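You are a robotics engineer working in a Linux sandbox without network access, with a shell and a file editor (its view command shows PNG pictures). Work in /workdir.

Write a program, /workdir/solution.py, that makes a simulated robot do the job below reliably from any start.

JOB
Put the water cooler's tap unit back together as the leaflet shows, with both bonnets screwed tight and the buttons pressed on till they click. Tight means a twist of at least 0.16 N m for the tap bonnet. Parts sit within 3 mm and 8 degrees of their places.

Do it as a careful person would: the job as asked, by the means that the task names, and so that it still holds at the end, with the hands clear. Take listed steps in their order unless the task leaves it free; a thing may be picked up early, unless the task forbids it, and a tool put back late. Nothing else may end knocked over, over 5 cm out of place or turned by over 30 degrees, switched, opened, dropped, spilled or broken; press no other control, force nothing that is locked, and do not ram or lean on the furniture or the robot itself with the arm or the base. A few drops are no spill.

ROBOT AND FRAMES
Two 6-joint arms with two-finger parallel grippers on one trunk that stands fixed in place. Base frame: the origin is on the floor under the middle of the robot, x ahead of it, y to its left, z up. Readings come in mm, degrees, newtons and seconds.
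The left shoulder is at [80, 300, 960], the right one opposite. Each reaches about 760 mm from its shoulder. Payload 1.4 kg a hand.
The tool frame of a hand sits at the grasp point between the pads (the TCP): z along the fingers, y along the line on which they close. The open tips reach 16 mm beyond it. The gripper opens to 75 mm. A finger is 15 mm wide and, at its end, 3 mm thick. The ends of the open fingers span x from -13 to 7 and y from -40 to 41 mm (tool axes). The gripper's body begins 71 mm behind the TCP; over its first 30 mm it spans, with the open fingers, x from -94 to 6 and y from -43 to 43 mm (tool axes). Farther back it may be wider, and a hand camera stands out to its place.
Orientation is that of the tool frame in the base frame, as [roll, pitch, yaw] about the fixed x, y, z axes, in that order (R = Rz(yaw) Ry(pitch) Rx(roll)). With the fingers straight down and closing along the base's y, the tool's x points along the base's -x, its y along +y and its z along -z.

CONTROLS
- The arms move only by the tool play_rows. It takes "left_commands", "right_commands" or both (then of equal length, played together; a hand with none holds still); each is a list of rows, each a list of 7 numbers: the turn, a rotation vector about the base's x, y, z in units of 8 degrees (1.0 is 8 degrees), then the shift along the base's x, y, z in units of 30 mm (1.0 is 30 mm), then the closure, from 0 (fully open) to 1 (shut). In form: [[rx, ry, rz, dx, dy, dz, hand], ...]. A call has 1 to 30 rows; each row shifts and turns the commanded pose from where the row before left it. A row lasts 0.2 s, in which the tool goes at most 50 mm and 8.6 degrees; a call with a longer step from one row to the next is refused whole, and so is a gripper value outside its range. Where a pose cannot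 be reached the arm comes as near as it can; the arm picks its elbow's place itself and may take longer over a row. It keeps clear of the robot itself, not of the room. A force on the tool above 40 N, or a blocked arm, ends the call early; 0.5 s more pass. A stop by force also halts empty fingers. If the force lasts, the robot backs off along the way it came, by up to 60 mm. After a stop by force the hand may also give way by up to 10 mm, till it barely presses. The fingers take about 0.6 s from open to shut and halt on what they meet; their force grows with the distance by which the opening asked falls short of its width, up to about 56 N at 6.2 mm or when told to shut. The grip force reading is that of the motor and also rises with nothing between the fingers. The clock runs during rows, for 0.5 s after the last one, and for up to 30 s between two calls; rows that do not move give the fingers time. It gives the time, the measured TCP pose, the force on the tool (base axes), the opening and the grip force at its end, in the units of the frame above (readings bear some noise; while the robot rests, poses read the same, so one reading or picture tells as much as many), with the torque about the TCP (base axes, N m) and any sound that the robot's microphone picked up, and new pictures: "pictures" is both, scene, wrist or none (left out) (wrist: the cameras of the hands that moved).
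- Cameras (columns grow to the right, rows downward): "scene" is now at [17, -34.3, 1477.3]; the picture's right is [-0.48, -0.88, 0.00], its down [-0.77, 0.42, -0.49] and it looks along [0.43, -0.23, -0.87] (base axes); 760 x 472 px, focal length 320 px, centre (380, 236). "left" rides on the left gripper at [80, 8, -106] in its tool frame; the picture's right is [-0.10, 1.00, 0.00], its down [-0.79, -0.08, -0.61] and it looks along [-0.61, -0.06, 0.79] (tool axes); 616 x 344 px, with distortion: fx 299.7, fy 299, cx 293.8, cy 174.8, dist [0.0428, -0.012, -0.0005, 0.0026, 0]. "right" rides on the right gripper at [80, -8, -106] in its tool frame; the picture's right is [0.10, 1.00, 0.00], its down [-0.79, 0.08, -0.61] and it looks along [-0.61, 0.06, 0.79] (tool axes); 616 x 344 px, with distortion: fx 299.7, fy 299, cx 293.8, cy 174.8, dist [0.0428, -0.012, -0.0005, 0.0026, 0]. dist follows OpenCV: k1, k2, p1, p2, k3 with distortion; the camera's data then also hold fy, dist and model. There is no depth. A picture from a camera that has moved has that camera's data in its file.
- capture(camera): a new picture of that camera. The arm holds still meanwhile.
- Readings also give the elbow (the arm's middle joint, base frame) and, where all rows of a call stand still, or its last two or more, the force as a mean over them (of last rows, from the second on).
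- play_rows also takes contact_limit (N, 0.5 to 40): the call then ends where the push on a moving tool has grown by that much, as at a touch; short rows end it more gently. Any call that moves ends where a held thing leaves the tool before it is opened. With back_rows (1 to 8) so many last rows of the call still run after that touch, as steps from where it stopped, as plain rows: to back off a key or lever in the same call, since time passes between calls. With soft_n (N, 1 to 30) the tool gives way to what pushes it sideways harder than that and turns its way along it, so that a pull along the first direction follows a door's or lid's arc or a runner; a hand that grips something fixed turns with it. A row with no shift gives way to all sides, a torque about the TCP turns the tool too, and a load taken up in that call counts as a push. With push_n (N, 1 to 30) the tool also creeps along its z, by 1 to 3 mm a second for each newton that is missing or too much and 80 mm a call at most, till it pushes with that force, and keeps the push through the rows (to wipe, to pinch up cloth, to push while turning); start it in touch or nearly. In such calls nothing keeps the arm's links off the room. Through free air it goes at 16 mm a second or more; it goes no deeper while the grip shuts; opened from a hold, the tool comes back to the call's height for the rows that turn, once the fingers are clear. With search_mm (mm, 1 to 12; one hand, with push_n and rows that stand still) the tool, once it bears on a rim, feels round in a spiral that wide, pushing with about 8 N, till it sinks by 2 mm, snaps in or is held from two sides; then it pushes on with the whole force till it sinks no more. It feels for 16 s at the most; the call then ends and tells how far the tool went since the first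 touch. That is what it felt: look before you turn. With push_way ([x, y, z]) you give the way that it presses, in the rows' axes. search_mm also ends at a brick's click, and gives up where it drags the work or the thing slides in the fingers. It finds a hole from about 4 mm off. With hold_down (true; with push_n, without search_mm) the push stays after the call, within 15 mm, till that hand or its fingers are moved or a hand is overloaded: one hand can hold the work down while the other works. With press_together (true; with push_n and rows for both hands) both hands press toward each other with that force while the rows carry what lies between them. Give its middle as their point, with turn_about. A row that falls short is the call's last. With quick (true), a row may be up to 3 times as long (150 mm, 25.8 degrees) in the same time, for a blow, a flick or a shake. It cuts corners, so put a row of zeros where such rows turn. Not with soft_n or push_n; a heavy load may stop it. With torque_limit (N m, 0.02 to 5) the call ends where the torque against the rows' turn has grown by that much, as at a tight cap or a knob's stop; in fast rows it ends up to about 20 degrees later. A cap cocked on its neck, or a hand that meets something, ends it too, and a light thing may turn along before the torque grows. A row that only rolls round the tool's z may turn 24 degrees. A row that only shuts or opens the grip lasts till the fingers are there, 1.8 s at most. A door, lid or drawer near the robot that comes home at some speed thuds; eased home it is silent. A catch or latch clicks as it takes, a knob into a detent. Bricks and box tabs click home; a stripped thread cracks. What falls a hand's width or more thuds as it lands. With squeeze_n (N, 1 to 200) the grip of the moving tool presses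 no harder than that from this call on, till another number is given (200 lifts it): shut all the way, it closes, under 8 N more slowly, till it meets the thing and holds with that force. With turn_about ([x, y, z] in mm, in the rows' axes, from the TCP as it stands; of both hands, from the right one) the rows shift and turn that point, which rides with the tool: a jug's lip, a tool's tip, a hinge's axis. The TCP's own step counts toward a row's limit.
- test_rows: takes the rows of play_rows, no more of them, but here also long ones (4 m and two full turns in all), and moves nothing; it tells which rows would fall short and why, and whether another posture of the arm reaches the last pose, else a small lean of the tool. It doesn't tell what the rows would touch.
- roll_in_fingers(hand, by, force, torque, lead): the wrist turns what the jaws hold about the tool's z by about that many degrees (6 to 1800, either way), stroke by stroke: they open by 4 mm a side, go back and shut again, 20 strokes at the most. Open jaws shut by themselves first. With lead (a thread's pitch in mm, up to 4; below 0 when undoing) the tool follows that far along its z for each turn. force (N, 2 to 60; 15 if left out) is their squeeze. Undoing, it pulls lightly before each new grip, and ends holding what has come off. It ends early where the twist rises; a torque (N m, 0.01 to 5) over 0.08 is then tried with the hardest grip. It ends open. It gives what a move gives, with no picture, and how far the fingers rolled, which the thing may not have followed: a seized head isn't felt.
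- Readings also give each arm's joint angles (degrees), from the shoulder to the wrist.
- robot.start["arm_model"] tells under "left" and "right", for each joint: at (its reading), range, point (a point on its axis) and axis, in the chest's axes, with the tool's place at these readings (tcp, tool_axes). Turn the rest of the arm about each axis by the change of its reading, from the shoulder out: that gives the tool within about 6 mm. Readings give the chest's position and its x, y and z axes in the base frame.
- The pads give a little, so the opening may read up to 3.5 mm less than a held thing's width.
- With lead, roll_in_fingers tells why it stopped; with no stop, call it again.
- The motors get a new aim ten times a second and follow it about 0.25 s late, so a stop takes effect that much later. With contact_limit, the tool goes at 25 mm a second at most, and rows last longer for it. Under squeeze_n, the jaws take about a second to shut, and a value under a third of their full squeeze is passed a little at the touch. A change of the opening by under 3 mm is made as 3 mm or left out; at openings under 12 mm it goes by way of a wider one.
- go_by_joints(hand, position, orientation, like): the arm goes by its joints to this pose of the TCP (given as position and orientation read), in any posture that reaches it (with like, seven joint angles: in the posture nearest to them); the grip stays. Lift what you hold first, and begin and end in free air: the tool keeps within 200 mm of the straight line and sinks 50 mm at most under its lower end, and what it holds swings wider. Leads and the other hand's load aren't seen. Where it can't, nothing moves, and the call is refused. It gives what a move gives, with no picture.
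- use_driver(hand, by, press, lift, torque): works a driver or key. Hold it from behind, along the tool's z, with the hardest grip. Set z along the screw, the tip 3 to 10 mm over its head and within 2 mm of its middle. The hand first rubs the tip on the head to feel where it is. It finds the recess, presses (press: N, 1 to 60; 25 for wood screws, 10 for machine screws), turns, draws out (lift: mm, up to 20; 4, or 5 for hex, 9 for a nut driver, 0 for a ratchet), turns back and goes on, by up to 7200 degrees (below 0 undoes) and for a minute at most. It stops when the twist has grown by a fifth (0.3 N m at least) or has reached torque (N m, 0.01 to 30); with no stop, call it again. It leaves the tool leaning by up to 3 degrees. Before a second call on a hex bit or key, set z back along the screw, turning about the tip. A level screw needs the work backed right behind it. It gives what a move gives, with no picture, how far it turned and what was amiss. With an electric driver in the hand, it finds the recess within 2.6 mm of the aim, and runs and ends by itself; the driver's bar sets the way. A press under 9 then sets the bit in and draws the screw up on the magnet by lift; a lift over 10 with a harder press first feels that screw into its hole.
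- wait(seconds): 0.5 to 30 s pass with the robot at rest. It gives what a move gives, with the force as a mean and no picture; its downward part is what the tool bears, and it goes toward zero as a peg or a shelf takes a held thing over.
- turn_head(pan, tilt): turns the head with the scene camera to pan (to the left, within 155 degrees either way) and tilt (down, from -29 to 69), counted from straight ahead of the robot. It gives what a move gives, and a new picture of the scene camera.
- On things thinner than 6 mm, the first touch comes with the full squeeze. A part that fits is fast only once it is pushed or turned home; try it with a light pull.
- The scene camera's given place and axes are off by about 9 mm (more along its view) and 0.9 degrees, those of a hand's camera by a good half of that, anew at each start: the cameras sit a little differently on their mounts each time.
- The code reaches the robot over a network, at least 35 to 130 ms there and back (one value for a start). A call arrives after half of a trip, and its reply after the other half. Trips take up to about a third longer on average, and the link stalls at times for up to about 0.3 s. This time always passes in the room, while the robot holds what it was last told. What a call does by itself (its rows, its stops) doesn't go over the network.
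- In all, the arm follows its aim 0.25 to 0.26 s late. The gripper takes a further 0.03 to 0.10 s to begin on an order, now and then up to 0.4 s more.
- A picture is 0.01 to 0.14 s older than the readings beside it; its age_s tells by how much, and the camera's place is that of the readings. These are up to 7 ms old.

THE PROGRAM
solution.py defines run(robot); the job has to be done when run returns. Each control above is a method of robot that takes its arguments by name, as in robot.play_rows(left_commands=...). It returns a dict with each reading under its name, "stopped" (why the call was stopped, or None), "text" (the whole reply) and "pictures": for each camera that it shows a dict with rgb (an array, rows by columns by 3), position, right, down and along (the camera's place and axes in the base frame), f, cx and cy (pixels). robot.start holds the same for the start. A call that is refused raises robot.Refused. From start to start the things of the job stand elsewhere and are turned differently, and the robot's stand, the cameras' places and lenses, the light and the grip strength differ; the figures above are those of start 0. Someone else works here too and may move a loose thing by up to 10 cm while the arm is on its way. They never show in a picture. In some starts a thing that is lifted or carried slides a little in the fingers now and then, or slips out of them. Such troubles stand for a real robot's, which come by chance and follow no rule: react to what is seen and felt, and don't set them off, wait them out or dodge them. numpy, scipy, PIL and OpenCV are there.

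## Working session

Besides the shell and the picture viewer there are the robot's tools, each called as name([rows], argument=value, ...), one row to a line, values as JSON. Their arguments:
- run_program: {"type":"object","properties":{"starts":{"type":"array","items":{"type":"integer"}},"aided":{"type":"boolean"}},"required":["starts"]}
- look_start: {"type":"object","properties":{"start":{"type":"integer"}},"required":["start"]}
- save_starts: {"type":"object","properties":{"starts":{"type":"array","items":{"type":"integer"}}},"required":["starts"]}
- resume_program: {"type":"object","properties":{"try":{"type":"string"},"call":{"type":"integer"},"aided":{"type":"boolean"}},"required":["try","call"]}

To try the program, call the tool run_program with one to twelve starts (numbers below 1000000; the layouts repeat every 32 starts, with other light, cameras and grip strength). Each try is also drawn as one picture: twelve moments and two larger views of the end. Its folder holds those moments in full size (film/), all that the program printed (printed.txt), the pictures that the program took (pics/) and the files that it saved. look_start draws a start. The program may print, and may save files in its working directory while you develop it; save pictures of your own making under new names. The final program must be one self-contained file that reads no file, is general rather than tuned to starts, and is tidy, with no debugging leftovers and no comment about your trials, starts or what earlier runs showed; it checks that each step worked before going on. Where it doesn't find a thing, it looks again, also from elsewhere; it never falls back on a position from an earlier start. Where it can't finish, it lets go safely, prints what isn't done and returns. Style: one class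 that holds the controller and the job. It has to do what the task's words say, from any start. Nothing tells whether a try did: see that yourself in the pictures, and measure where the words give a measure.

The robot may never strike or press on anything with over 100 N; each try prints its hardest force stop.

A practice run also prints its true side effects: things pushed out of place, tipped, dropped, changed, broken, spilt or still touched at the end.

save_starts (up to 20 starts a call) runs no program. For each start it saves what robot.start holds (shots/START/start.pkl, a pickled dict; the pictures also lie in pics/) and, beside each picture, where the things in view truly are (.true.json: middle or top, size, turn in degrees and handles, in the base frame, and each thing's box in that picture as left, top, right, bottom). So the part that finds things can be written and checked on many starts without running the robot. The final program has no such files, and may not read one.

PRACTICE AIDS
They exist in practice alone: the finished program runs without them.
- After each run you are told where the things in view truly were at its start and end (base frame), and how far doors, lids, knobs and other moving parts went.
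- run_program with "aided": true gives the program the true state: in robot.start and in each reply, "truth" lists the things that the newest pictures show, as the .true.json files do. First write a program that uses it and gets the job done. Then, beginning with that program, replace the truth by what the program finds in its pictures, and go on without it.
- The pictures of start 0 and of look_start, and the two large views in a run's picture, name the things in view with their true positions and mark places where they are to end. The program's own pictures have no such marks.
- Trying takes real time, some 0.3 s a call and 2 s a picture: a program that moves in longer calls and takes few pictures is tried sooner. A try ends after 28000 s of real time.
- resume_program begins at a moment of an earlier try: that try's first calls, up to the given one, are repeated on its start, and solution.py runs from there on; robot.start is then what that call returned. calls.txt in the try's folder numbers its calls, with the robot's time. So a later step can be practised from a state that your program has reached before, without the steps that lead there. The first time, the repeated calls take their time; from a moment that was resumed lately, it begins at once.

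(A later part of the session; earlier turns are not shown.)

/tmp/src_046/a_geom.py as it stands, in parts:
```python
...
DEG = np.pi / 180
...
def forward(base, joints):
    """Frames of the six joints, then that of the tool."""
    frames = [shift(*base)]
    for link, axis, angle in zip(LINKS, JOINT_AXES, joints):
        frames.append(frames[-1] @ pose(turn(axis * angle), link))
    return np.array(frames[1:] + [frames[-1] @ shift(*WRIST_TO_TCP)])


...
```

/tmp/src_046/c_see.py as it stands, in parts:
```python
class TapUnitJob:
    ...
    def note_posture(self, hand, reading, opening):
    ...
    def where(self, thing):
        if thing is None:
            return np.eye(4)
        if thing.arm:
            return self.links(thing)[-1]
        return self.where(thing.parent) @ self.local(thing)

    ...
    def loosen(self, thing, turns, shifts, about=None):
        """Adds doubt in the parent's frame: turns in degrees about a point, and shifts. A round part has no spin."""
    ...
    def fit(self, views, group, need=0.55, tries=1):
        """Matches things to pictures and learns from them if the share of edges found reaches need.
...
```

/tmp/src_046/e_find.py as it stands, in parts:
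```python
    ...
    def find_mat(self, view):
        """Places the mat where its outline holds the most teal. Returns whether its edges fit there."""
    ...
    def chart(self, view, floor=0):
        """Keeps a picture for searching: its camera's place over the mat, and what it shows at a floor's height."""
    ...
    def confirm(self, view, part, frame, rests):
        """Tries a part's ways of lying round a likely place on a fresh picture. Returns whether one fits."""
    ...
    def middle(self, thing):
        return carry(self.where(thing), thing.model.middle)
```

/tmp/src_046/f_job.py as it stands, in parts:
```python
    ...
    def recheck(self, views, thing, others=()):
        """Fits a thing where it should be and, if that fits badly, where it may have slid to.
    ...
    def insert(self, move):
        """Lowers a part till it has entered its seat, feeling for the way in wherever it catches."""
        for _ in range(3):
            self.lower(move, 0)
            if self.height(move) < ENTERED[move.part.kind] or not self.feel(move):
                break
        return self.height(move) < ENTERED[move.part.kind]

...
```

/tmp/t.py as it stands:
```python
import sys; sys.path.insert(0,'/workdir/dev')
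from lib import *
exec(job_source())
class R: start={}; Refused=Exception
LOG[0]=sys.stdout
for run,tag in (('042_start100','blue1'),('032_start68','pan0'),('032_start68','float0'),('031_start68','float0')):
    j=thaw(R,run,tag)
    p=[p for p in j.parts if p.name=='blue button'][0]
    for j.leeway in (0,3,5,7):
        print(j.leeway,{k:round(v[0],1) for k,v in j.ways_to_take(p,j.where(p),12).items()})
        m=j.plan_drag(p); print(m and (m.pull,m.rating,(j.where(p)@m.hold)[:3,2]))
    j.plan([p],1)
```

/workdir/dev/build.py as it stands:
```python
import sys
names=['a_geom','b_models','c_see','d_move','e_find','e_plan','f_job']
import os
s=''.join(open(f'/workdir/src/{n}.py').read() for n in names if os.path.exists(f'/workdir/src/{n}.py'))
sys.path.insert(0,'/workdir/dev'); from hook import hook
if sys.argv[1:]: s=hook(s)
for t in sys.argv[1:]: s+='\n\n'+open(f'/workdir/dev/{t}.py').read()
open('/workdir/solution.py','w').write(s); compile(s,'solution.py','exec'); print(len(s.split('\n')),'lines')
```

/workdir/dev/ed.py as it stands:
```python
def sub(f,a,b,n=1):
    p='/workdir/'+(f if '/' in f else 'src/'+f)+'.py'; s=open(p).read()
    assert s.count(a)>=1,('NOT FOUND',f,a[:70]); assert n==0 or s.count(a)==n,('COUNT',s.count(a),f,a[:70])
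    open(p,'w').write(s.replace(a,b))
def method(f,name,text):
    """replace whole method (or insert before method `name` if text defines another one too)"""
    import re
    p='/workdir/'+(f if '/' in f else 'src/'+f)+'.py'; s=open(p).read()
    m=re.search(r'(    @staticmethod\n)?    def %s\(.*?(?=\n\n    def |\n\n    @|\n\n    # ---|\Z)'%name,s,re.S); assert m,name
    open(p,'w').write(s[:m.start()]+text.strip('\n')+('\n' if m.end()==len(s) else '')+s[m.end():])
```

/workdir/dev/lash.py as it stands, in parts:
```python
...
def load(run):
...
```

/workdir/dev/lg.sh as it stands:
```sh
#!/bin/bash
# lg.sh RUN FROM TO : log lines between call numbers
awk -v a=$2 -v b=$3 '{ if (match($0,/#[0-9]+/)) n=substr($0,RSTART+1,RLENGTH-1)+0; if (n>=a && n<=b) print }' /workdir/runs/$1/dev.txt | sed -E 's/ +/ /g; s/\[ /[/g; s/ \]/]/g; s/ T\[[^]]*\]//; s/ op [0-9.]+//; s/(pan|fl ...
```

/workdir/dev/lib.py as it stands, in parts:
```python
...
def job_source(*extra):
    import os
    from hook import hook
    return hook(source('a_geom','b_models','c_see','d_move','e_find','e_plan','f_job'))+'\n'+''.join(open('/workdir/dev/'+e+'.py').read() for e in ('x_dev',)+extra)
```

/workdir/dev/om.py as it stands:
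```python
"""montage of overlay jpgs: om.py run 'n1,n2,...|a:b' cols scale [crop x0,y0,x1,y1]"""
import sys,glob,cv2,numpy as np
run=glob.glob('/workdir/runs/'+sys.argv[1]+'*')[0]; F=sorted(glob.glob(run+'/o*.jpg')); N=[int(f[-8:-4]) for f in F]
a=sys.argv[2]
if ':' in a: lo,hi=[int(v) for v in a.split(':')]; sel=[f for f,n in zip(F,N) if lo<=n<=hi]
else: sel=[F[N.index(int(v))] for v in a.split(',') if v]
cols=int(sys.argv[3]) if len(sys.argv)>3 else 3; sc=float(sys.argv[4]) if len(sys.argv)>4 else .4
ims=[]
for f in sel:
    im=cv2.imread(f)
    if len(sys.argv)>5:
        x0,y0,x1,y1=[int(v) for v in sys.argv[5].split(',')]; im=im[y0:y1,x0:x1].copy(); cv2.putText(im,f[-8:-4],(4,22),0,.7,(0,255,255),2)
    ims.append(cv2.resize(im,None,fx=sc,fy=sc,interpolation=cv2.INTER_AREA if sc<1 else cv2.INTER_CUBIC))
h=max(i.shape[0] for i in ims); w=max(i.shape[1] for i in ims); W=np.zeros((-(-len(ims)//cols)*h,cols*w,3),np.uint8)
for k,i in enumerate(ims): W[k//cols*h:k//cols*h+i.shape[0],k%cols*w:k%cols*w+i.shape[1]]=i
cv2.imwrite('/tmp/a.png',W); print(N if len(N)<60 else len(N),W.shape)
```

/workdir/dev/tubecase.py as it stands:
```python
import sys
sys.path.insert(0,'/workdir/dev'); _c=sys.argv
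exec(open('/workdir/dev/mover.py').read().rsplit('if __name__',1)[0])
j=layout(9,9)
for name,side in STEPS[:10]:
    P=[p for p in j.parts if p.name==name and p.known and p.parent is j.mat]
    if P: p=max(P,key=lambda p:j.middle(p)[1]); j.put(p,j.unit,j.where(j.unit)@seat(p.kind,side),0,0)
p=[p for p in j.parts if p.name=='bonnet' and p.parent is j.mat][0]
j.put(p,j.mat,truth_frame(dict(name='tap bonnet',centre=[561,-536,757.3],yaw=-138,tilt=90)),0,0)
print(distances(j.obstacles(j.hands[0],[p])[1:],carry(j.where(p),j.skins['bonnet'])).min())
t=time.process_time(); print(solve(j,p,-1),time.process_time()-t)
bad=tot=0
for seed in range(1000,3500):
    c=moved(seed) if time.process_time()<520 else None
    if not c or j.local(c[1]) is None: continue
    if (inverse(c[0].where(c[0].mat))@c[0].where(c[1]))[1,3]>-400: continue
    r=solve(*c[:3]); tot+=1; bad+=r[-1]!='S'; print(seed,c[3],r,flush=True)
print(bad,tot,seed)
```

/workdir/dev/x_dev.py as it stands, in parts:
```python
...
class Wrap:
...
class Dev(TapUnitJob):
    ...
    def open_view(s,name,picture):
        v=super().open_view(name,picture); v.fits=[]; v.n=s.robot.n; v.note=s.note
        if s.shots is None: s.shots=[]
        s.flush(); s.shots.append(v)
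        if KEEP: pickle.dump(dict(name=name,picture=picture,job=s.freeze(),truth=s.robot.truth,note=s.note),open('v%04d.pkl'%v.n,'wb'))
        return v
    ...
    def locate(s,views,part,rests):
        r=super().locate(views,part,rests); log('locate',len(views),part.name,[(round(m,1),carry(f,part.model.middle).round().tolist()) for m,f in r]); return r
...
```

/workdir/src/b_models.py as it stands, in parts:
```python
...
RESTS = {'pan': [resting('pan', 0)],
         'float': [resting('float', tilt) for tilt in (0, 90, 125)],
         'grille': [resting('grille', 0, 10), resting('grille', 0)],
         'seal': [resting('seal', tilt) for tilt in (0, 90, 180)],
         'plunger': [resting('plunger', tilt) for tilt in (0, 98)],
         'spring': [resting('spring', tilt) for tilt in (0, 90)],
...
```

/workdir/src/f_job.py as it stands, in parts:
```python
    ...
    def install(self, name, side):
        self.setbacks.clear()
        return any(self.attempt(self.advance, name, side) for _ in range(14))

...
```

View /tmp/a.png

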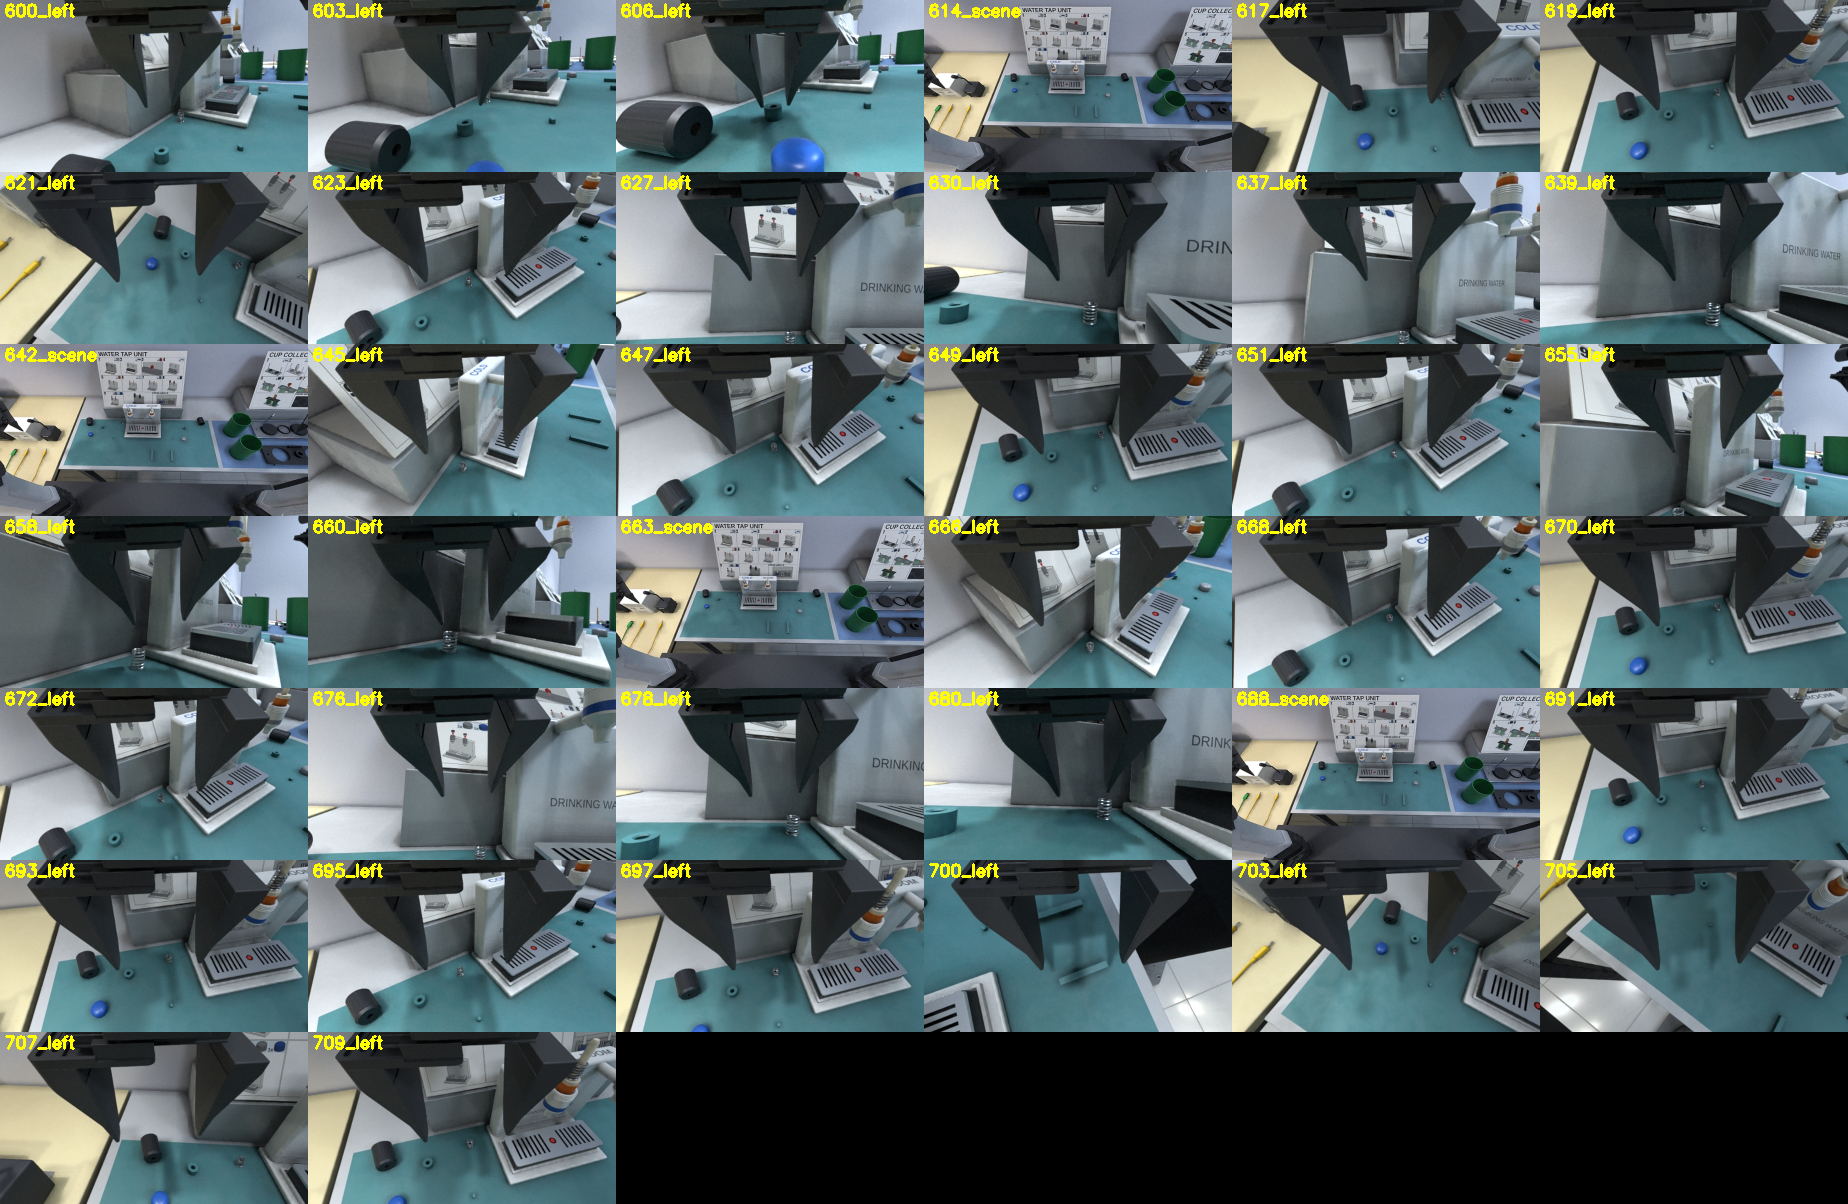

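```bash
cd /workdir && bash dev/lg.sh 047_start329 882 915 170; rm -f /tmp/a.png; python3 dev/om.py 047_start329 858,875,879,882 2 0.7
```

```text
 #882 L un72 un74 bo35 bo36 bo38 bo40 UNSEEN @mat [32.4 141.7 17.4] ax[28.5 49.7] y60.1 d[-8.3 3.1 0.4] t90
 settle 2 [-0. 1. 0. -0.3 0.1 0.7] 
 #888 L un74 un77 bo41 bo83 @left [33.3 140.5 63.5] ax[29.1 49.4] y149.1 d[2.8 -1.3 -0.4] t90
 > lay_down #888
 #891 L un94 bo78 @left [-152.7 60.5 55.7] ax[40.2 40.8] y135.5 d[1.1 -1.3 -2.3] t89
 #893 L un93 bo78 @left [-152.7 60.8 27.] ax[40.4 40.6] y135.1 d[1.1 -1.2 -3.] t90
 settle 2 [0.4 0.5 -0.1 -0.2 -0.2 0.5] 
 nudge #896 [0.4 0.5 -0.4 -0.6 0.5 -0.1] h -0.8 F[-1.6 0.7 -0.1]
 #899 L un93 bo94 bo94 bo75 @mat [-156.8 63.1 17.4] ax[39.2 41.7] y136.8 d[-0.4 -0.3 -0.6] t90
 PLAN bonnet -1 left grasp 3 lean 70 rating 23.1 to [0. -52.1 169.] [0. 0. 1.] 1s
 > take #901
 #905 L un98 bo79 bo88 bo67 @mat [-157.8 63.5 17.4] ax[39.2 41.8] y136.9 d[-1.4 0. -0.6] t90
 settle 1 [-0.6 0.1 -0.1 1.3 0.3 -0.1] 
 #908 L un99 bo68 bo68 bo67 bo58 @mat [-158.2 63.6 17.3] ax[39.2 41.8] y136.9 d[-1.8 0.2 -0.7] t90
 #910 L un99 bo64 bo64 bo65 bo45 @mat [-158.6 63. 17.3] ax[39.2 41.8] y136.9 d[-2.2 -0.4 -0.7] t90
 settle 2 [0.1 -0.7 -0.8 0. -0.3 0.6] 
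292 (964, 1724, 3)
```

View /tmp/a.png

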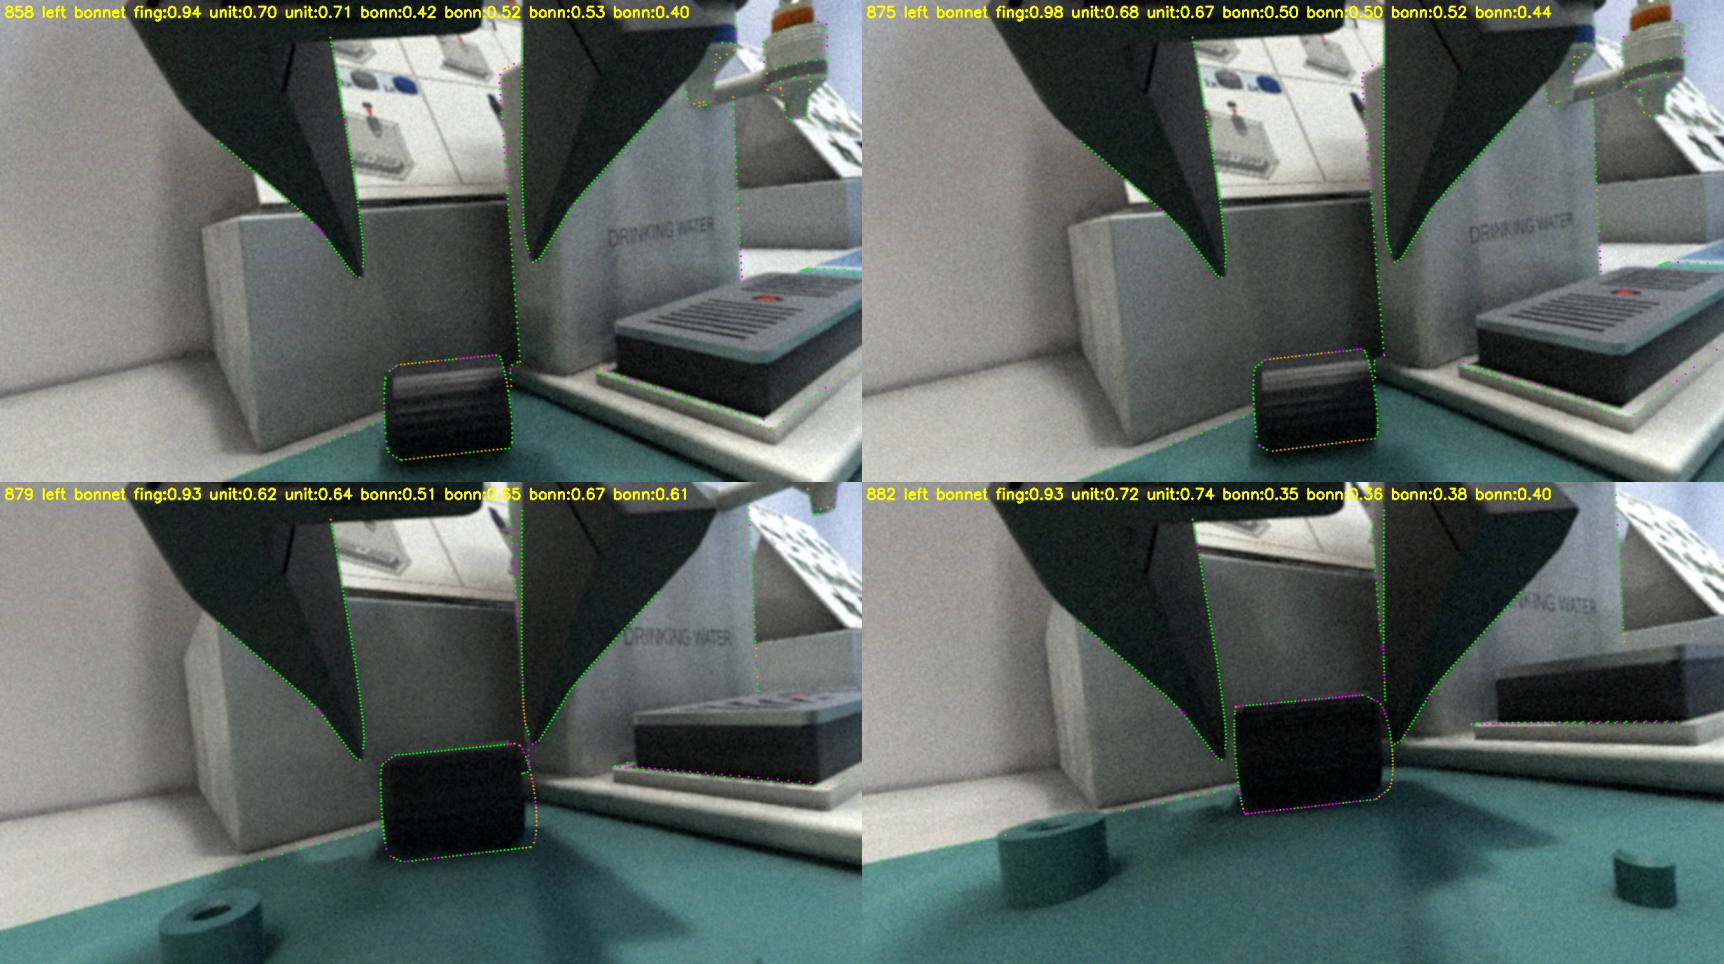

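```bash
cd /workdir && export OMP_NUM_THREADS=1 OPENBLAS_NUM_THREADS=1; cat > dev/offl.py <<'EOF'
import sys,re,json; sys.path.insert(0,'/workdir/dev')
from lib import *
exec(job_source())
def log(*a): print(*a)
def pics(run):
    fs=glob.glob(f'/workdir/runs/{run}/pics/*.png'); out=[]
    for f in fs:
        n,name=os.path.basename(f)[:-4].split('_'); out.append((int(n),name,f))
    return sorted(out)
def pic(f):
    d=json.load(open(f[:-4]+'.json')); d['rgb']=cv2.imread(f)[...,::-1].copy(); return d
def rebuild(run,start):
    st=pickle.load(open('/workdir/shots/%d/start.pkl'%(start%32),'rb')); P=pics(run)
    st['pictures']={name:pic(f) for n,name,f in P if n==0}
    class R: start=st; Refused=Exception
    j=Dev(Wrap(R)); j.flush=lambda *a:0; j.shots=[]
    for h in j.hands: j.note_posture(h,forward(h.shoulder,np.array([40*h.side,3,88,72,0,0])*DEG)[-1],75)
    j.find_mat(j.open_view('scene',pic([f for n,name,f in P if name=='scene'][1]))); j.loosen(j.mat,0,(6,6,0))
    for n,name,f in P:
        if 4<n<40 and name!='scene':
            v=j.open_view(name,pic(f)); h=v.camera.parent; j.fit([v],h.fingers); s=j.fit([v],[j.unit,j.mat],.76,12); j.chart(v)
            j.note_posture(h,forward(h.shoulder,np.array([40*h.side,3,88,72,0,0])*DEG)[-1],75)
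    return j,P
def see(j,P,n):
    _,name,f=[p for p in P if p[0]==n][0]
    for h in j.hands: j.note_posture(h,forward(h.shoulder,np.array([40*h.side,3,88,72,0,0])*DEG)[-1],75)
    v=j.open_view(name,pic(f)); j.recheck([v],j.unit,[j.mat]); return j.chart(v)
if __name__=='__main__':
    j,P=rebuild('046_start329',329); print(j.where(j.mat)[:3,3]); p=[p for p in j.parts if p.kind=='bonnet'][0]
    V=[see(j,P,n) for n in (588,591,593,595)]; F=j.locate(V,p,RESTS['bonnet'])
    for n in (595,604,591):
        v=see(j,P,n); j.confirm(v,p,F[0][1],RESTS['bonnet']); print(j.middle(p),j.where(p)[:3,2]); p.known=False
EOF
timeout 500 python3 dev/offl.py
```

```text
[492.3 -71.7 740. ]
locate 4 bonnet [(1.7, [542.0, 88.0, 757.0]), (1.6, [561.0, -540.0, 757.0])]
confirm False [] bonnet@mat [ 40.  138.7  17.4] ax[25.2 51.4] y63.9 
[542.3  87.9 757.4] [0.4 0.9 0. ]
confirm False [] bonnet@mat [ 40.1 138.6  17.4] ax[25.2 51.4] y63.9 
[542.3  87.9 757.4] [0.4 0.9 0. ]
confirm False [] bonnet@mat [ 40.1 138.6  17.4] ax[25.2 51.4] y63.9 
[542.3  87.9 757.4] [0.4 0.9 0. ]
```

```bash
cd /workdir && export OMP_NUM_THREADS=1 OPENBLAS_NUM_THREADS=1; sed -i 's/j.confirm(v,p,F\[0\]\[1\]/j.confirm(v,p,F[1][1]/' dev/offl.py; timeout 500 python3 dev/offl.py; python3 - <<'EOF'
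import sys; sys.path.insert(0,'dev')
from ed import *
sub('f_job',"for _ in range(14))","for _ in range(20))")
EOF
python3 dev/build.py x_dev x_run
```

```text
[492.3 -71.7 740. ]
locate 4 bonnet [(1.7, [542.0, 88.0, 757.0]), (1.6, [561.0, -540.0, 757.0])]
confirm False ['0.88', '0.88', '0.81', '0.60', '0.60', '0.60'] bonnet@mat [  83.1 -483.6   17.4] ax[-37.9  42.9] y120.0 
[ 560.1 -537.8  757.4] [-0.7  0.7  0. ]
confirm True ['0.69', '0.69', '0.69', '0.57', '0.54', '0.51'] bonnet@mat [  83.2 -484.    17.4] ax[-37.6  43.2] y120.0 
[ 560.2 -538.   757.4] [-0.7  0.8  0. ]
confirm True ['0.83', '0.83', '0.81', '0.63', '0.60', '0.57'] bonnet@mat [  83.4 -483.6   17.4] ax[-38.1  42.8] y150.0 
[ 560.2 -537.7  757.4] [-0.7  0.7  0. ]
2436 lines
```

```bash
cd /workdir && export OMP_NUM_THREADS=1 OPENBLAS_NUM_THREADS=1; sed -e 's/yaw=-138/yaw=-48/; s/range(1000,3500)/range(1)/' dev/tubecase.py > /tmp/t.py; timeout 300 python3 /tmp/t.py
```

```text
-2.002521376177249
GD21S 10.909930316
0 0 0
```

run_program(starts=[416,417,418,419,420,423,424,426,428,429,430,432], aided=true)

```text
start 416: the program ran to its end; ended at 2678 s after 1375 calls; force stops 0; side effects: none; picture: runs/048_start416/film.png
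truly, at the start (base frame, mm): tap seal middle [565.0, 106.0, 751.0], turned -132.0 degrees; tap plunger middle [505.0, 157.0, 766.0], turned -169.0 degrees; tap spring middle [456.0, 158.0, 748.0], turned -100.0 degrees; tap seal middle [406.0, -385.0, 751.0], turned 129.0 degrees; tap plunger middle [372.0, -343.0, 766.0], turned 73.0 degrees; tap spring middle [500.0, -284.0, 748.0], turned -3.0 degrees; drip pan middle [452.0, 33.0, 752.0], turned 54.0 degrees; drip float middle [507.0, -236.0, 752.0], turned 45.0 degrees; drip grille middle [435.0, -225.0, 755.0], turned -90.0 degrees; tap bonnet middle [652.0, 32.0, 757.0], turned -96.0 degrees; blue tap button middle [605.0, 199.0, 748.0], turned -157.0 degrees; tap bonnet middle [651.0, -333.0, 757.0], turned -178.0 degrees; grey tap button middle [530.0, -377.0, 748.0], turned 10.0 degrees; yellow lead middle [318.0, 425.0, 743.0]; yellow plug middle [439.0, 377.0, 745.0], turned -90.0 degrees; cup tube middle [458.0, -615.0, 805.0], turned -90.0 degrees
truly, at the end (base frame, mm): tap plunger middle [590.0, -68.0, 943.0], turned 153.0 degrees; tap plunger middle [591.0, -173.0, 943.0], turned 129.0 degrees; drip pan middle [590.0, -120.0, 764.0], turned 91.0 degrees; drip grille middle [590.0, -120.0, 775.0], turned 91.0 degrees; tap bonnet middle [592.0, -172.0, 932.0], turned -107.0 degrees; blue tap button middle [590.0, -68.0, 970.0], turned 174.0 degrees; tap bonnet middle [590.0, -69.0, 932.0], turned 179.0 degrees; grey tap button middle [591.0, -173.0, 970.0], turned 28.0 degrees; yellow lead middle [318.0, 425.0, 743.0]; cup tube middle [458.0, -615.0, 805.0], turned -90.0 degrees; yellow plug middle [439.0, 473.0, 745.0], turned -90.0 degrees; green plug middle [436.0, 537.0, 745.0], turned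 -90.0 degrees; yellow plug middle [439.0, 377.0, 745.0], turned -90.0 degrees; cup tube middle [602.0, -615.0, 805.0], turned -90.0 degrees
Trouble: the seal has moved
Trouble: the seal has moved
Trouble: the hand did not reach the plunger
The tap unit is assembled.
calls 1375 cpu 229

start 417: the program ran to its end; ended at 2385 s after 1199 calls; force stops 0; side effects: none; picture: runs/048_start417/film.png
truly, at the start (base frame, mm): tap seal middle [380.0, 424.0, 751.0], turned 175.0 degrees; tap spring middle [532.0, 279.0, 748.0], turned 2.0 degrees; tap seal middle [324.0, -239.0, 751.0], turned -135.0 degrees; tap plunger middle [671.0, -160.0, 766.0], turned 167.0 degrees; tap spring middle [535.0, -182.0, 748.0], turned -5.0 degrees; drip pan middle [356.0, 292.0, 752.0], turned -78.0 degrees; drip float middle [441.0, -231.0, 752.0], turned 90.0 degrees; drip grille middle [335.0, -25.0, 755.0], turned -90.0 degrees; tap bonnet middle [447.0, 223.0, 757.0], turned -24.0 degrees; blue tap button middle [360.0, 113.0, 748.0], turned 7.0 degrees; tap bonnet middle [415.0, -88.0, 757.0], turned -22.0 degrees; grey tap button middle [392.0, -300.0, 748.0], turned -173.0 degrees; cup tube middle [358.0, -415.0, 805.0], turned -90.0 degrees; cup tube middle [502.0, -415.0, 805.0], turned -90.0 degrees; cooler tap unit middle [510.0, 80.0, 829.0], turned -90.0 degrees; top plate middle [345.0, -700.0, 761.0], turned -90.0 degrees
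truly, at the end (base frame, mm): tap plunger middle [492.0, 133.0, 943.0], turned 137.0 degrees; tap plunger middle [491.0, 29.0, 943.0], turned 143.0 degrees; drip pan middle [491.0, 81.0, 764.0], turned -90.0 degrees; drip grille middle [491.0, 82.0, 775.0], turned 90.0 degrees; tap bonnet middle [492.0, 28.0, 932.0], turned 142.0 degrees; blue tap button middle [492.0, 133.0, 970.0], turned -5.0 degrees; tap bonnet middle [492.0, 132.0, 932.0], turned -121.0 degrees; grey tap button middle [491.0, 29.0, 970.0], turned -108.0 degrees; cup tube middle [358.0, -415.0, 805.0], turned -90.0 degrees; yellow plug middle [339.0, 577.0, 745.0], turned -90.0 degrees; cup tube middle [502.0, -415.0, 805.0], turned -90.0 degrees; yellow lead middle [218.0, 625.0, 743.0]; yellow plug middle [339.0, 673.0, 745.0], turned -90.0 degrees; top plate middle [345.0, -700.0, 761.0], turned -90.0 degrees; green plug middle [337.0, 737.0, 745.0], turned -90.0 degrees; cup collector base middle [510.0, -700.0, 824.0], turned -90.0 degrees
Trouble: the hand did not reach the grille
The tap unit is assembled.
calls 1199 cpu 199

start 418: the simulator could not run this start; take another

start 419: the program ran to its end; ended at 2613 s after 1273 calls; force stops 0; side effects: none; picture: runs/048_start419/film.png
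truly, at the start (base frame, mm): tap seal middle [509.0, 278.0, 751.0], turned 88.0 degrees; tap plunger middle [447.0, 260.0, 766.0], turned -39.0 degrees; tap spring middle [539.0, 167.0, 748.0], turned 172.0 degrees; tap seal middle [427.0, -245.0, 751.0], turned 59.0 degrees; tap plunger middle [633.0, -215.0, 766.0], turned 75.0 degrees; tap spring middle [675.0, -185.0, 748.0], turned 22.0 degrees; drip pan middle [436.0, 57.0, 752.0], turned 44.0 degrees; drip float middle [691.0, -294.0, 752.0], turned -91.0 degrees; drip grille middle [435.0, -125.0, 755.0], turned -90.0 degrees; tap bonnet middle [607.0, 260.0, 757.0], turned -90.0 degrees; blue tap button middle [646.0, 144.0, 748.0], turned 122.0 degrees; tap bonnet middle [368.0, -287.0, 757.0], turned 39.0 degrees; grey tap button middle [524.0, -151.0, 748.0], turned -98.0 degrees; yellow lead middle [318.0, 525.0, 743.0]; cup tube middle [458.0, -515.0, 805.0], turned -90.0 degrees; yellow plug middle [439.0, 477.0, 745.0], turned -90.0 degrees
truly, at the end (base frame, mm): tap plunger middle [591.0, 31.0, 943.0], turned -54.0 degrees; tap plunger middle [591.0, -73.0, 943.0], turned 86.0 degrees; drip pan middle [591.0, -22.0, 764.0], turned 91.0 degrees; drip grille middle [590.0, -23.0, 775.0], turned -89.0 degrees; tap bonnet middle [591.0, 31.0, 932.0], turned -80.0 degrees; blue tap button middle [591.0, 31.0, 970.0], turned 105.0 degrees; tap bonnet middle [592.0, -73.0, 932.0], turned 150.0 degrees; grey tap button middle [591.0, -73.0, 970.0], turned -96.0 degrees; cup tube middle [458.0, -515.0, 805.0], turned -90.0 degrees; yellow lead middle [318.0, 525.0, 743.0]; yellow plug middle [439.0, 477.0, 745.0], turned -90.0 degrees; yellow plug middle [439.0, 573.0, 745.0], turned -90.0 degrees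; green plug middle [437.0, 637.0, 745.0], turned -90.0 degrees; cup tube middle [602.0, -515.0, 805.0], turned -90.0 degrees; top plate middle [445.0, -800.0, 761.0], turned -90.0 degrees
The tap unit is assembled.
calls 1273 cpu 225

start 420: the program ran to its end; ended at 2358 s after 1221 calls; force stops 0; side effects: none; picture: runs/048_start420/film.png
truly, at the start (base frame, mm): tap seal middle [478.0, 256.0, 751.0], turned -165.0 degrees; tap plunger middle [594.0, 126.0, 766.0], turned -175.0 degrees; tap spring middle [687.0, 296.0, 748.0], turned -109.0 degrees; tap seal middle [477.0, -241.0, 751.0], turned -98.0 degrees; tap plunger middle [372.0, -50.0, 766.0], turned -142.0 degrees; tap spring middle [558.0, -337.0, 748.0], turned 134.0 degrees; drip pan middle [428.0, 107.0, 752.0], turned 63.0 degrees; drip float middle [508.0, -362.0, 752.0], turned -90.0 degrees; drip grille middle [435.0, -125.0, 755.0], turned -90.0 degrees; tap bonnet middle [561.0, 210.0, 757.0], turned 167.0 degrees; tap bonnet middle [604.0, -180.0, 757.0], turned -79.0 degrees; grey tap button middle [700.0, -254.0, 748.0], turned -9.0 degrees; yellow lead middle [318.0, 525.0, 743.0]; cup tube middle [458.0, -515.0, 805.0], turned -90.0 degrees; yellow plug middle [439.0, 477.0, 745.0], turned -90.0 degrees; yellow plug middle [439.0, 573.0, 745.0], turned -90.0 degrees
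truly, at the end (base frame, mm): tap plunger middle [592.0, 32.0, 943.0], turned 176.0 degrees; tap plunger middle [592.0, -72.0, 943.0], turned -160.0 degrees; drip pan middle [591.0, -21.0, 764.0], turned 90.0 degrees; drip grille middle [590.0, -21.0, 775.0], turned -90.0 degrees; tap bonnet middle [592.0, 32.0, 932.0], turned 162.0 degrees; blue tap button middle [592.0, 32.0, 970.0], turned 22.0 degrees; tap bonnet middle [591.0, -72.0, 932.0], turned -157.0 degrees; grey tap button middle [592.0, -72.0, 970.0], turned -39.0 degrees; cup tube middle [458.0, -515.0, 805.0], turned -90.0 degrees; yellow lead middle [318.0, 525.0, 743.0]; yellow plug middle [439.0, 477.0, 745.0], turned -90.0 degrees; yellow plug middle [439.0, 573.0, 745.0], turned -90.0 degrees; green plug middle [436.0, 637.0, 745.0], turned -90.0 degrees; cup tube middle [602.0, -515.0, 805.0], turned -90.0 degrees; top plate middle [445.0, -800.0, 761.0], turned -90.0 degrees
The tap unit is assembled.
calls 1221 cpu 187

start 423: the simulator could not run this start; take another

start 424: the program ran to its end; ended at 2058 s after 1016 calls; force stops 0; side effects: none; picture: runs/048_start424/film.png
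truly, at the start (base frame, mm): tap seal middle [574.0, 257.0, 751.0], turned -32.0 degrees; tap plunger middle [389.0, 208.0, 766.0], turned -66.0 degrees; tap spring middle [399.0, 27.0, 748.0], turned 65.0 degrees; tap seal middle [337.0, -266.0, 751.0], turned -172.0 degrees; tap plunger middle [396.0, -194.0, 766.0], turned -122.0 degrees; tap spring middle [435.0, 110.0, 748.0], turned 180.0 degrees; drip pan middle [301.0, 88.0, 752.0], turned -91.0 degrees; drip float middle [402.0, -334.0, 752.0], turned 91.0 degrees; drip grille middle [335.0, -125.0, 755.0], turned -90.0 degrees; tap bonnet middle [348.0, 305.0, 757.0], turned -101.0 degrees; blue tap button middle [502.0, 251.0, 748.0], turned 72.0 degrees; tap bonnet middle [480.0, -240.0, 757.0], turned -137.0 degrees; grey tap button middle [408.0, -121.0, 748.0], turned 159.0 degrees; cup tube middle [358.0, -515.0, 805.0], turned -90.0 degrees; cup tube middle [502.0, -515.0, 805.0], turned -90.0 degrees; yellow lead middle [218.0, 525.0, 743.0]
truly, at the end (base frame, mm): drip pan middle [490.0, -21.0, 764.0], turned -89.0 degrees; drip grille middle [489.0, -21.0, 775.0], turned -89.0 degrees; tap bonnet middle [492.0, -72.0, 932.0], turned 178.0 degrees; blue tap button middle [490.0, 32.0, 970.0], turned 51.0 degrees; tap bonnet middle [490.0, 32.0, 932.0], turned -118.0 degrees; grey tap button middle [492.0, -72.0, 970.0], turned 170.0 degrees; cup tube middle [358.0, -515.0, 805.0], turned -90.0 degrees; yellow plug middle [339.0, 477.0, 745.0], turned -90.0 degrees; yellow plug middle [339.0, 573.0, 745.0], turned -90.0 degrees; yellow lead middle [218.0, 525.0, 743.0]; cup tube middle [502.0, -515.0, 805.0], turned -90.0 degrees; green plug middle [337.0, 637.0, 745.0], turned -90.0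 degrees; top plate middle [345.0, -800.0, 761.0], turned -90.0 degrees
The tap unit is assembled.
calls 1016 cpu 165

start 426: the program ran to its end; ended at 2616 s after 1278 calls; force stops 0; side effects: none; picture: runs/048_start426/film.png
truly, at the start (base frame, mm): tap seal middle [310.0, 221.0, 751.0], turned 165.0 degrees; tap plunger middle [504.0, 214.0, 766.0], turned 139.0 degrees; tap spring middle [366.0, -206.0, 748.0], turned 85.0 degrees; tap seal middle [341.0, -369.0, 751.0], turned -155.0 degrees; tap plunger middle [402.0, -209.0, 766.0], turned -92.0 degrees; tap spring middle [468.0, -263.0, 748.0], turned 135.0 degrees; drip pan middle [247.0, 64.0, 752.0], turned 88.0 degrees; drip float middle [368.0, -164.0, 752.0], turned 80.0 degrees; drip grille middle [229.0, -125.0, 755.0], turned -90.0 degrees; tap bonnet middle [236.0, 237.0, 757.0], turned -80.0 degrees; blue tap button middle [397.0, 232.0, 748.0], turned 26.0 degrees; tap bonnet middle [211.0, -354.0, 757.0], turned 16.0 degrees; cup tube middle [402.0, -515.0, 805.0], turned -90.0 degrees; cup tube middle [258.0, -515.0, 805.0], turned -90.0 degrees; cooler tap unit middle [410.0, -20.0, 829.0], turned -90.0 degrees; tap unit leaflet middle [594.0, -20.0, 973.0], turned -90.0 degrees
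truly, at the end (base frame, mm): tap plunger middle [391.0, -72.0, 943.0], turned 172.0 degrees; tap plunger middle [391.0, 32.0, 943.0], turned -74.0 degrees; drip pan middle [391.0, -21.0, 764.0], turned 90.0 degrees; drip grille middle [391.0, -20.0, 775.0], turned 90.0 degrees; tap bonnet middle [391.0, 31.0, 932.0], turned 171.0 degrees; blue tap button middle [391.0, 32.0, 970.0], turned -30.0 degrees; tap bonnet middle [392.0, -73.0, 932.0], turned 143.0 degrees; grey tap button middle [391.0, -72.0, 970.0], turned 88.0 degrees; cup tube middle [258.0, -515.0, 805.0], turned -90.0 degrees; cup tube middle [402.0, -515.0, 805.0], turned -90.0 degrees; yellow plug middle [239.0, 477.0, 745.0], turned -90.0 degrees; yellow plug middle [239.0, 573.0, 745.0], turned -90.0 degrees; green plug middle [237.0, 637.0, 745.0], turned -90.0 degrees; yellow lead middle [118.0, 525.0, 743.0]; top plate middle [245.0, -800.0, 761.0], turned -90.0 degrees; cup collector base middle [410.0, -800.0, 824.0], turned -90.0 degrees
Trouble: the grey button lies the other way round
Trouble: the grey button lies the other way round
The tap unit is assembled.
calls 1278 cpu 241

start 428: the program ran to its end; ended at 2114 s after 1123 calls; force stops 0; side effects: none; picture: runs/048_start428/film.png
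truly, at the start (base frame, mm): tap seal middle [352.0, 262.0, 751.0], turned -58.0 degrees; tap plunger middle [378.0, 205.0, 766.0], turned -60.0 degrees; tap spring middle [410.0, 165.0, 748.0], turned -139.0 degrees; tap seal middle [222.0, 79.0, 751.0], turned 140.0 degrees; tap plunger middle [559.0, -329.0, 766.0], turned -161.0 degrees; tap spring middle [514.0, -365.0, 748.0], turned 128.0 degrees; drip pan middle [304.0, 102.0, 752.0], turned -84.0 degrees; drip float middle [360.0, -199.0, 752.0], turned -93.0 degrees; drip grille middle [282.0, -123.0, 755.0], turned -89.0 degrees; tap bonnet middle [423.0, 267.0, 757.0], turned -152.0 degrees; blue tap button middle [249.0, 290.0, 748.0], turned -85.0 degrees; tap bonnet middle [387.0, -404.0, 757.0], turned 88.0 degrees; grey tap button middle [433.0, -277.0, 748.0], turned -100.0 degrees; cup tube middle [452.0, -515.0, 805.0], turned -90.0 degrees; cup tube middle [308.0, -515.0, 805.0], turned -90.0 degrees; cooler tap unit middle [460.0, -20.0, 829.0], turned -90.0 degrees
truly, at the end (base frame, mm): tap plunger middle [440.0, 30.0, 943.0], turned -80.0 degrees; tap plunger middle [442.0, -74.0, 944.0], turned -136.0 degrees; drip pan middle [440.0, -22.0, 764.0], turned -89.0 degrees; drip grille middle [440.0, -22.0, 775.0], turned -89.0 degrees; tap bonnet middle [440.0, 31.0, 932.0], turned 163.0 degrees; blue tap button middle [440.0, 30.0, 970.0], turned -124.0 degrees; tap bonnet middle [442.0, -73.0, 932.0], turned 21.0 degrees; grey tap button middle [442.0, -74.0, 970.0], turned -70.0 degrees; cup tube middle [308.0, -515.0, 805.0], turned -90.0 degrees; cup tube middle [452.0, -515.0, 805.0], turned -90.0 degrees; yellow plug middle [289.0, 477.0, 745.0], turned -90.0 degrees; yellow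 plug middle [289.0, 573.0, 745.0], turned -90.0 degrees; green plug middle [287.0, 637.0, 745.0], turned -90.0 degrees; yellow lead middle [168.0, 525.0, 743.0]; top plate middle [295.0, -800.0, 761.0], turned -90.0 degrees; cup collector base middle [460.0, -800.0, 824.0], turned -90.0 degrees
The tap unit is assembled.
calls 1123 cpu 167

start 429: the program ran to its end; ended at 6993 s after 2324 calls; force stops 0; side effects: none; picture: runs/048_start429/film.png
truly, at the start (base frame, mm): tap seal middle [294.0, 161.0, 751.0], turned 107.0 degrees; tap plunger middle [340.0, 359.0, 766.0], turned -87.0 degrees; tap spring middle [313.0, 201.0, 748.0], turned 58.0 degrees; tap seal middle [384.0, -110.0, 751.0], turned -95.0 degrees; tap plunger middle [319.0, -293.0, 766.0], turned 20.0 degrees; tap spring middle [331.0, -203.0, 748.0], turned -22.0 degrees; drip pan middle [231.0, 274.0, 752.0], turned -85.0 degrees; drip float middle [331.0, -118.0, 752.0], turned 54.0 degrees; drip grille middle [235.0, -75.0, 755.0], turned -90.0 degrees; tap bonnet middle [270.0, 89.0, 757.0], turned -161.0 degrees; blue tap button middle [412.0, 292.0, 748.0], turned -41.0 degrees; tap bonnet middle [507.0, -367.0, 757.0], turned 96.0 degrees; grey tap button middle [265.0, -206.0, 748.0], turned -19.0 degrees; cooler tap unit middle [410.0, 30.0, 829.0], turned -90.0 degrees; tap unit leaflet middle [594.0, 30.0, 973.0], turned -90.0 degrees; cup tube middle [258.0, -465.0, 805.0], turned -90.0 degrees
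truly, at the end (base frame, mm): tap seal middle [393.0, 82.0, 917.0], turned 95.0 degrees; tap plunger middle [340.0, 359.0, 766.0], turned -87.0 degrees; tap seal middle [395.0, -20.0, 925.0], turned -25.0 degrees; tap plunger middle [319.0, -293.0, 766.0], turned 20.0 degrees; tap spring middle [331.0, -203.0, 748.0], turned -22.0 degrees; drip pan middle [393.0, 30.0, 764.0], turned -90.0 degrees; drip float middle [392.0, 30.0, 768.0], turned 68.0 degrees; drip grille middle [393.0, 30.0, 775.0], turned -90.0 degrees; tap bonnet middle [270.0, 89.0, 757.0], turned -161.0 degrees; blue tap button middle [412.0, 292.0, 748.0], turned -41.0 degrees; tap bonnet middle [507.0, -367.0, 757.0], turned 96.0 degrees; grey tap button middle [265.0, -206.0, 748.0], turned -19.0 degrees; cup tube middle [258.0, -465.0, 805.0], turned -90.0 degrees; cup tube middle [402.0, -465.0, 805.0], turned -90.0 degrees; yellow plug middle [239.0, 527.0, 745.0], turned -90.0 degrees; yellow plug middle [239.0, 623.0, 745.0], turned -90.0 degrees
Trouble: the seal fell off its seat
Trouble: the seal is not to be seen
Trouble: the seal is not to be seen
Trouble: the seal is not to be seen
Trouble: the seal is not to be seen
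Trouble: the seal is not to be seen
Trouble: the seal is not to be seen
Trouble: the seal is not to be seen
Trouble: the seal is not to be seen
Trouble: the seal is not to be seen
Trouble: the seal is not to be seen
Trouble: the seal is not to be seen
Trouble: the seal is not to be seen
Trouble: the seal is not to be seen
Trouble: the seal is not to be seen
Trouble: the seal is not to be seen
Trouble: the seal is not to be seen
Trouble: the seal is not to be seen
Trouble: the seal is not to be seen
Trouble: the seal is not to be seen
Not done: seal, plunger, plunger, spring, spring, bonnet, bonnet, blue button, grey button
calls 2324 cpu 1111

start 430: the simulator could not run this start; take another

start 432: the simulator could not run this start; take another
```

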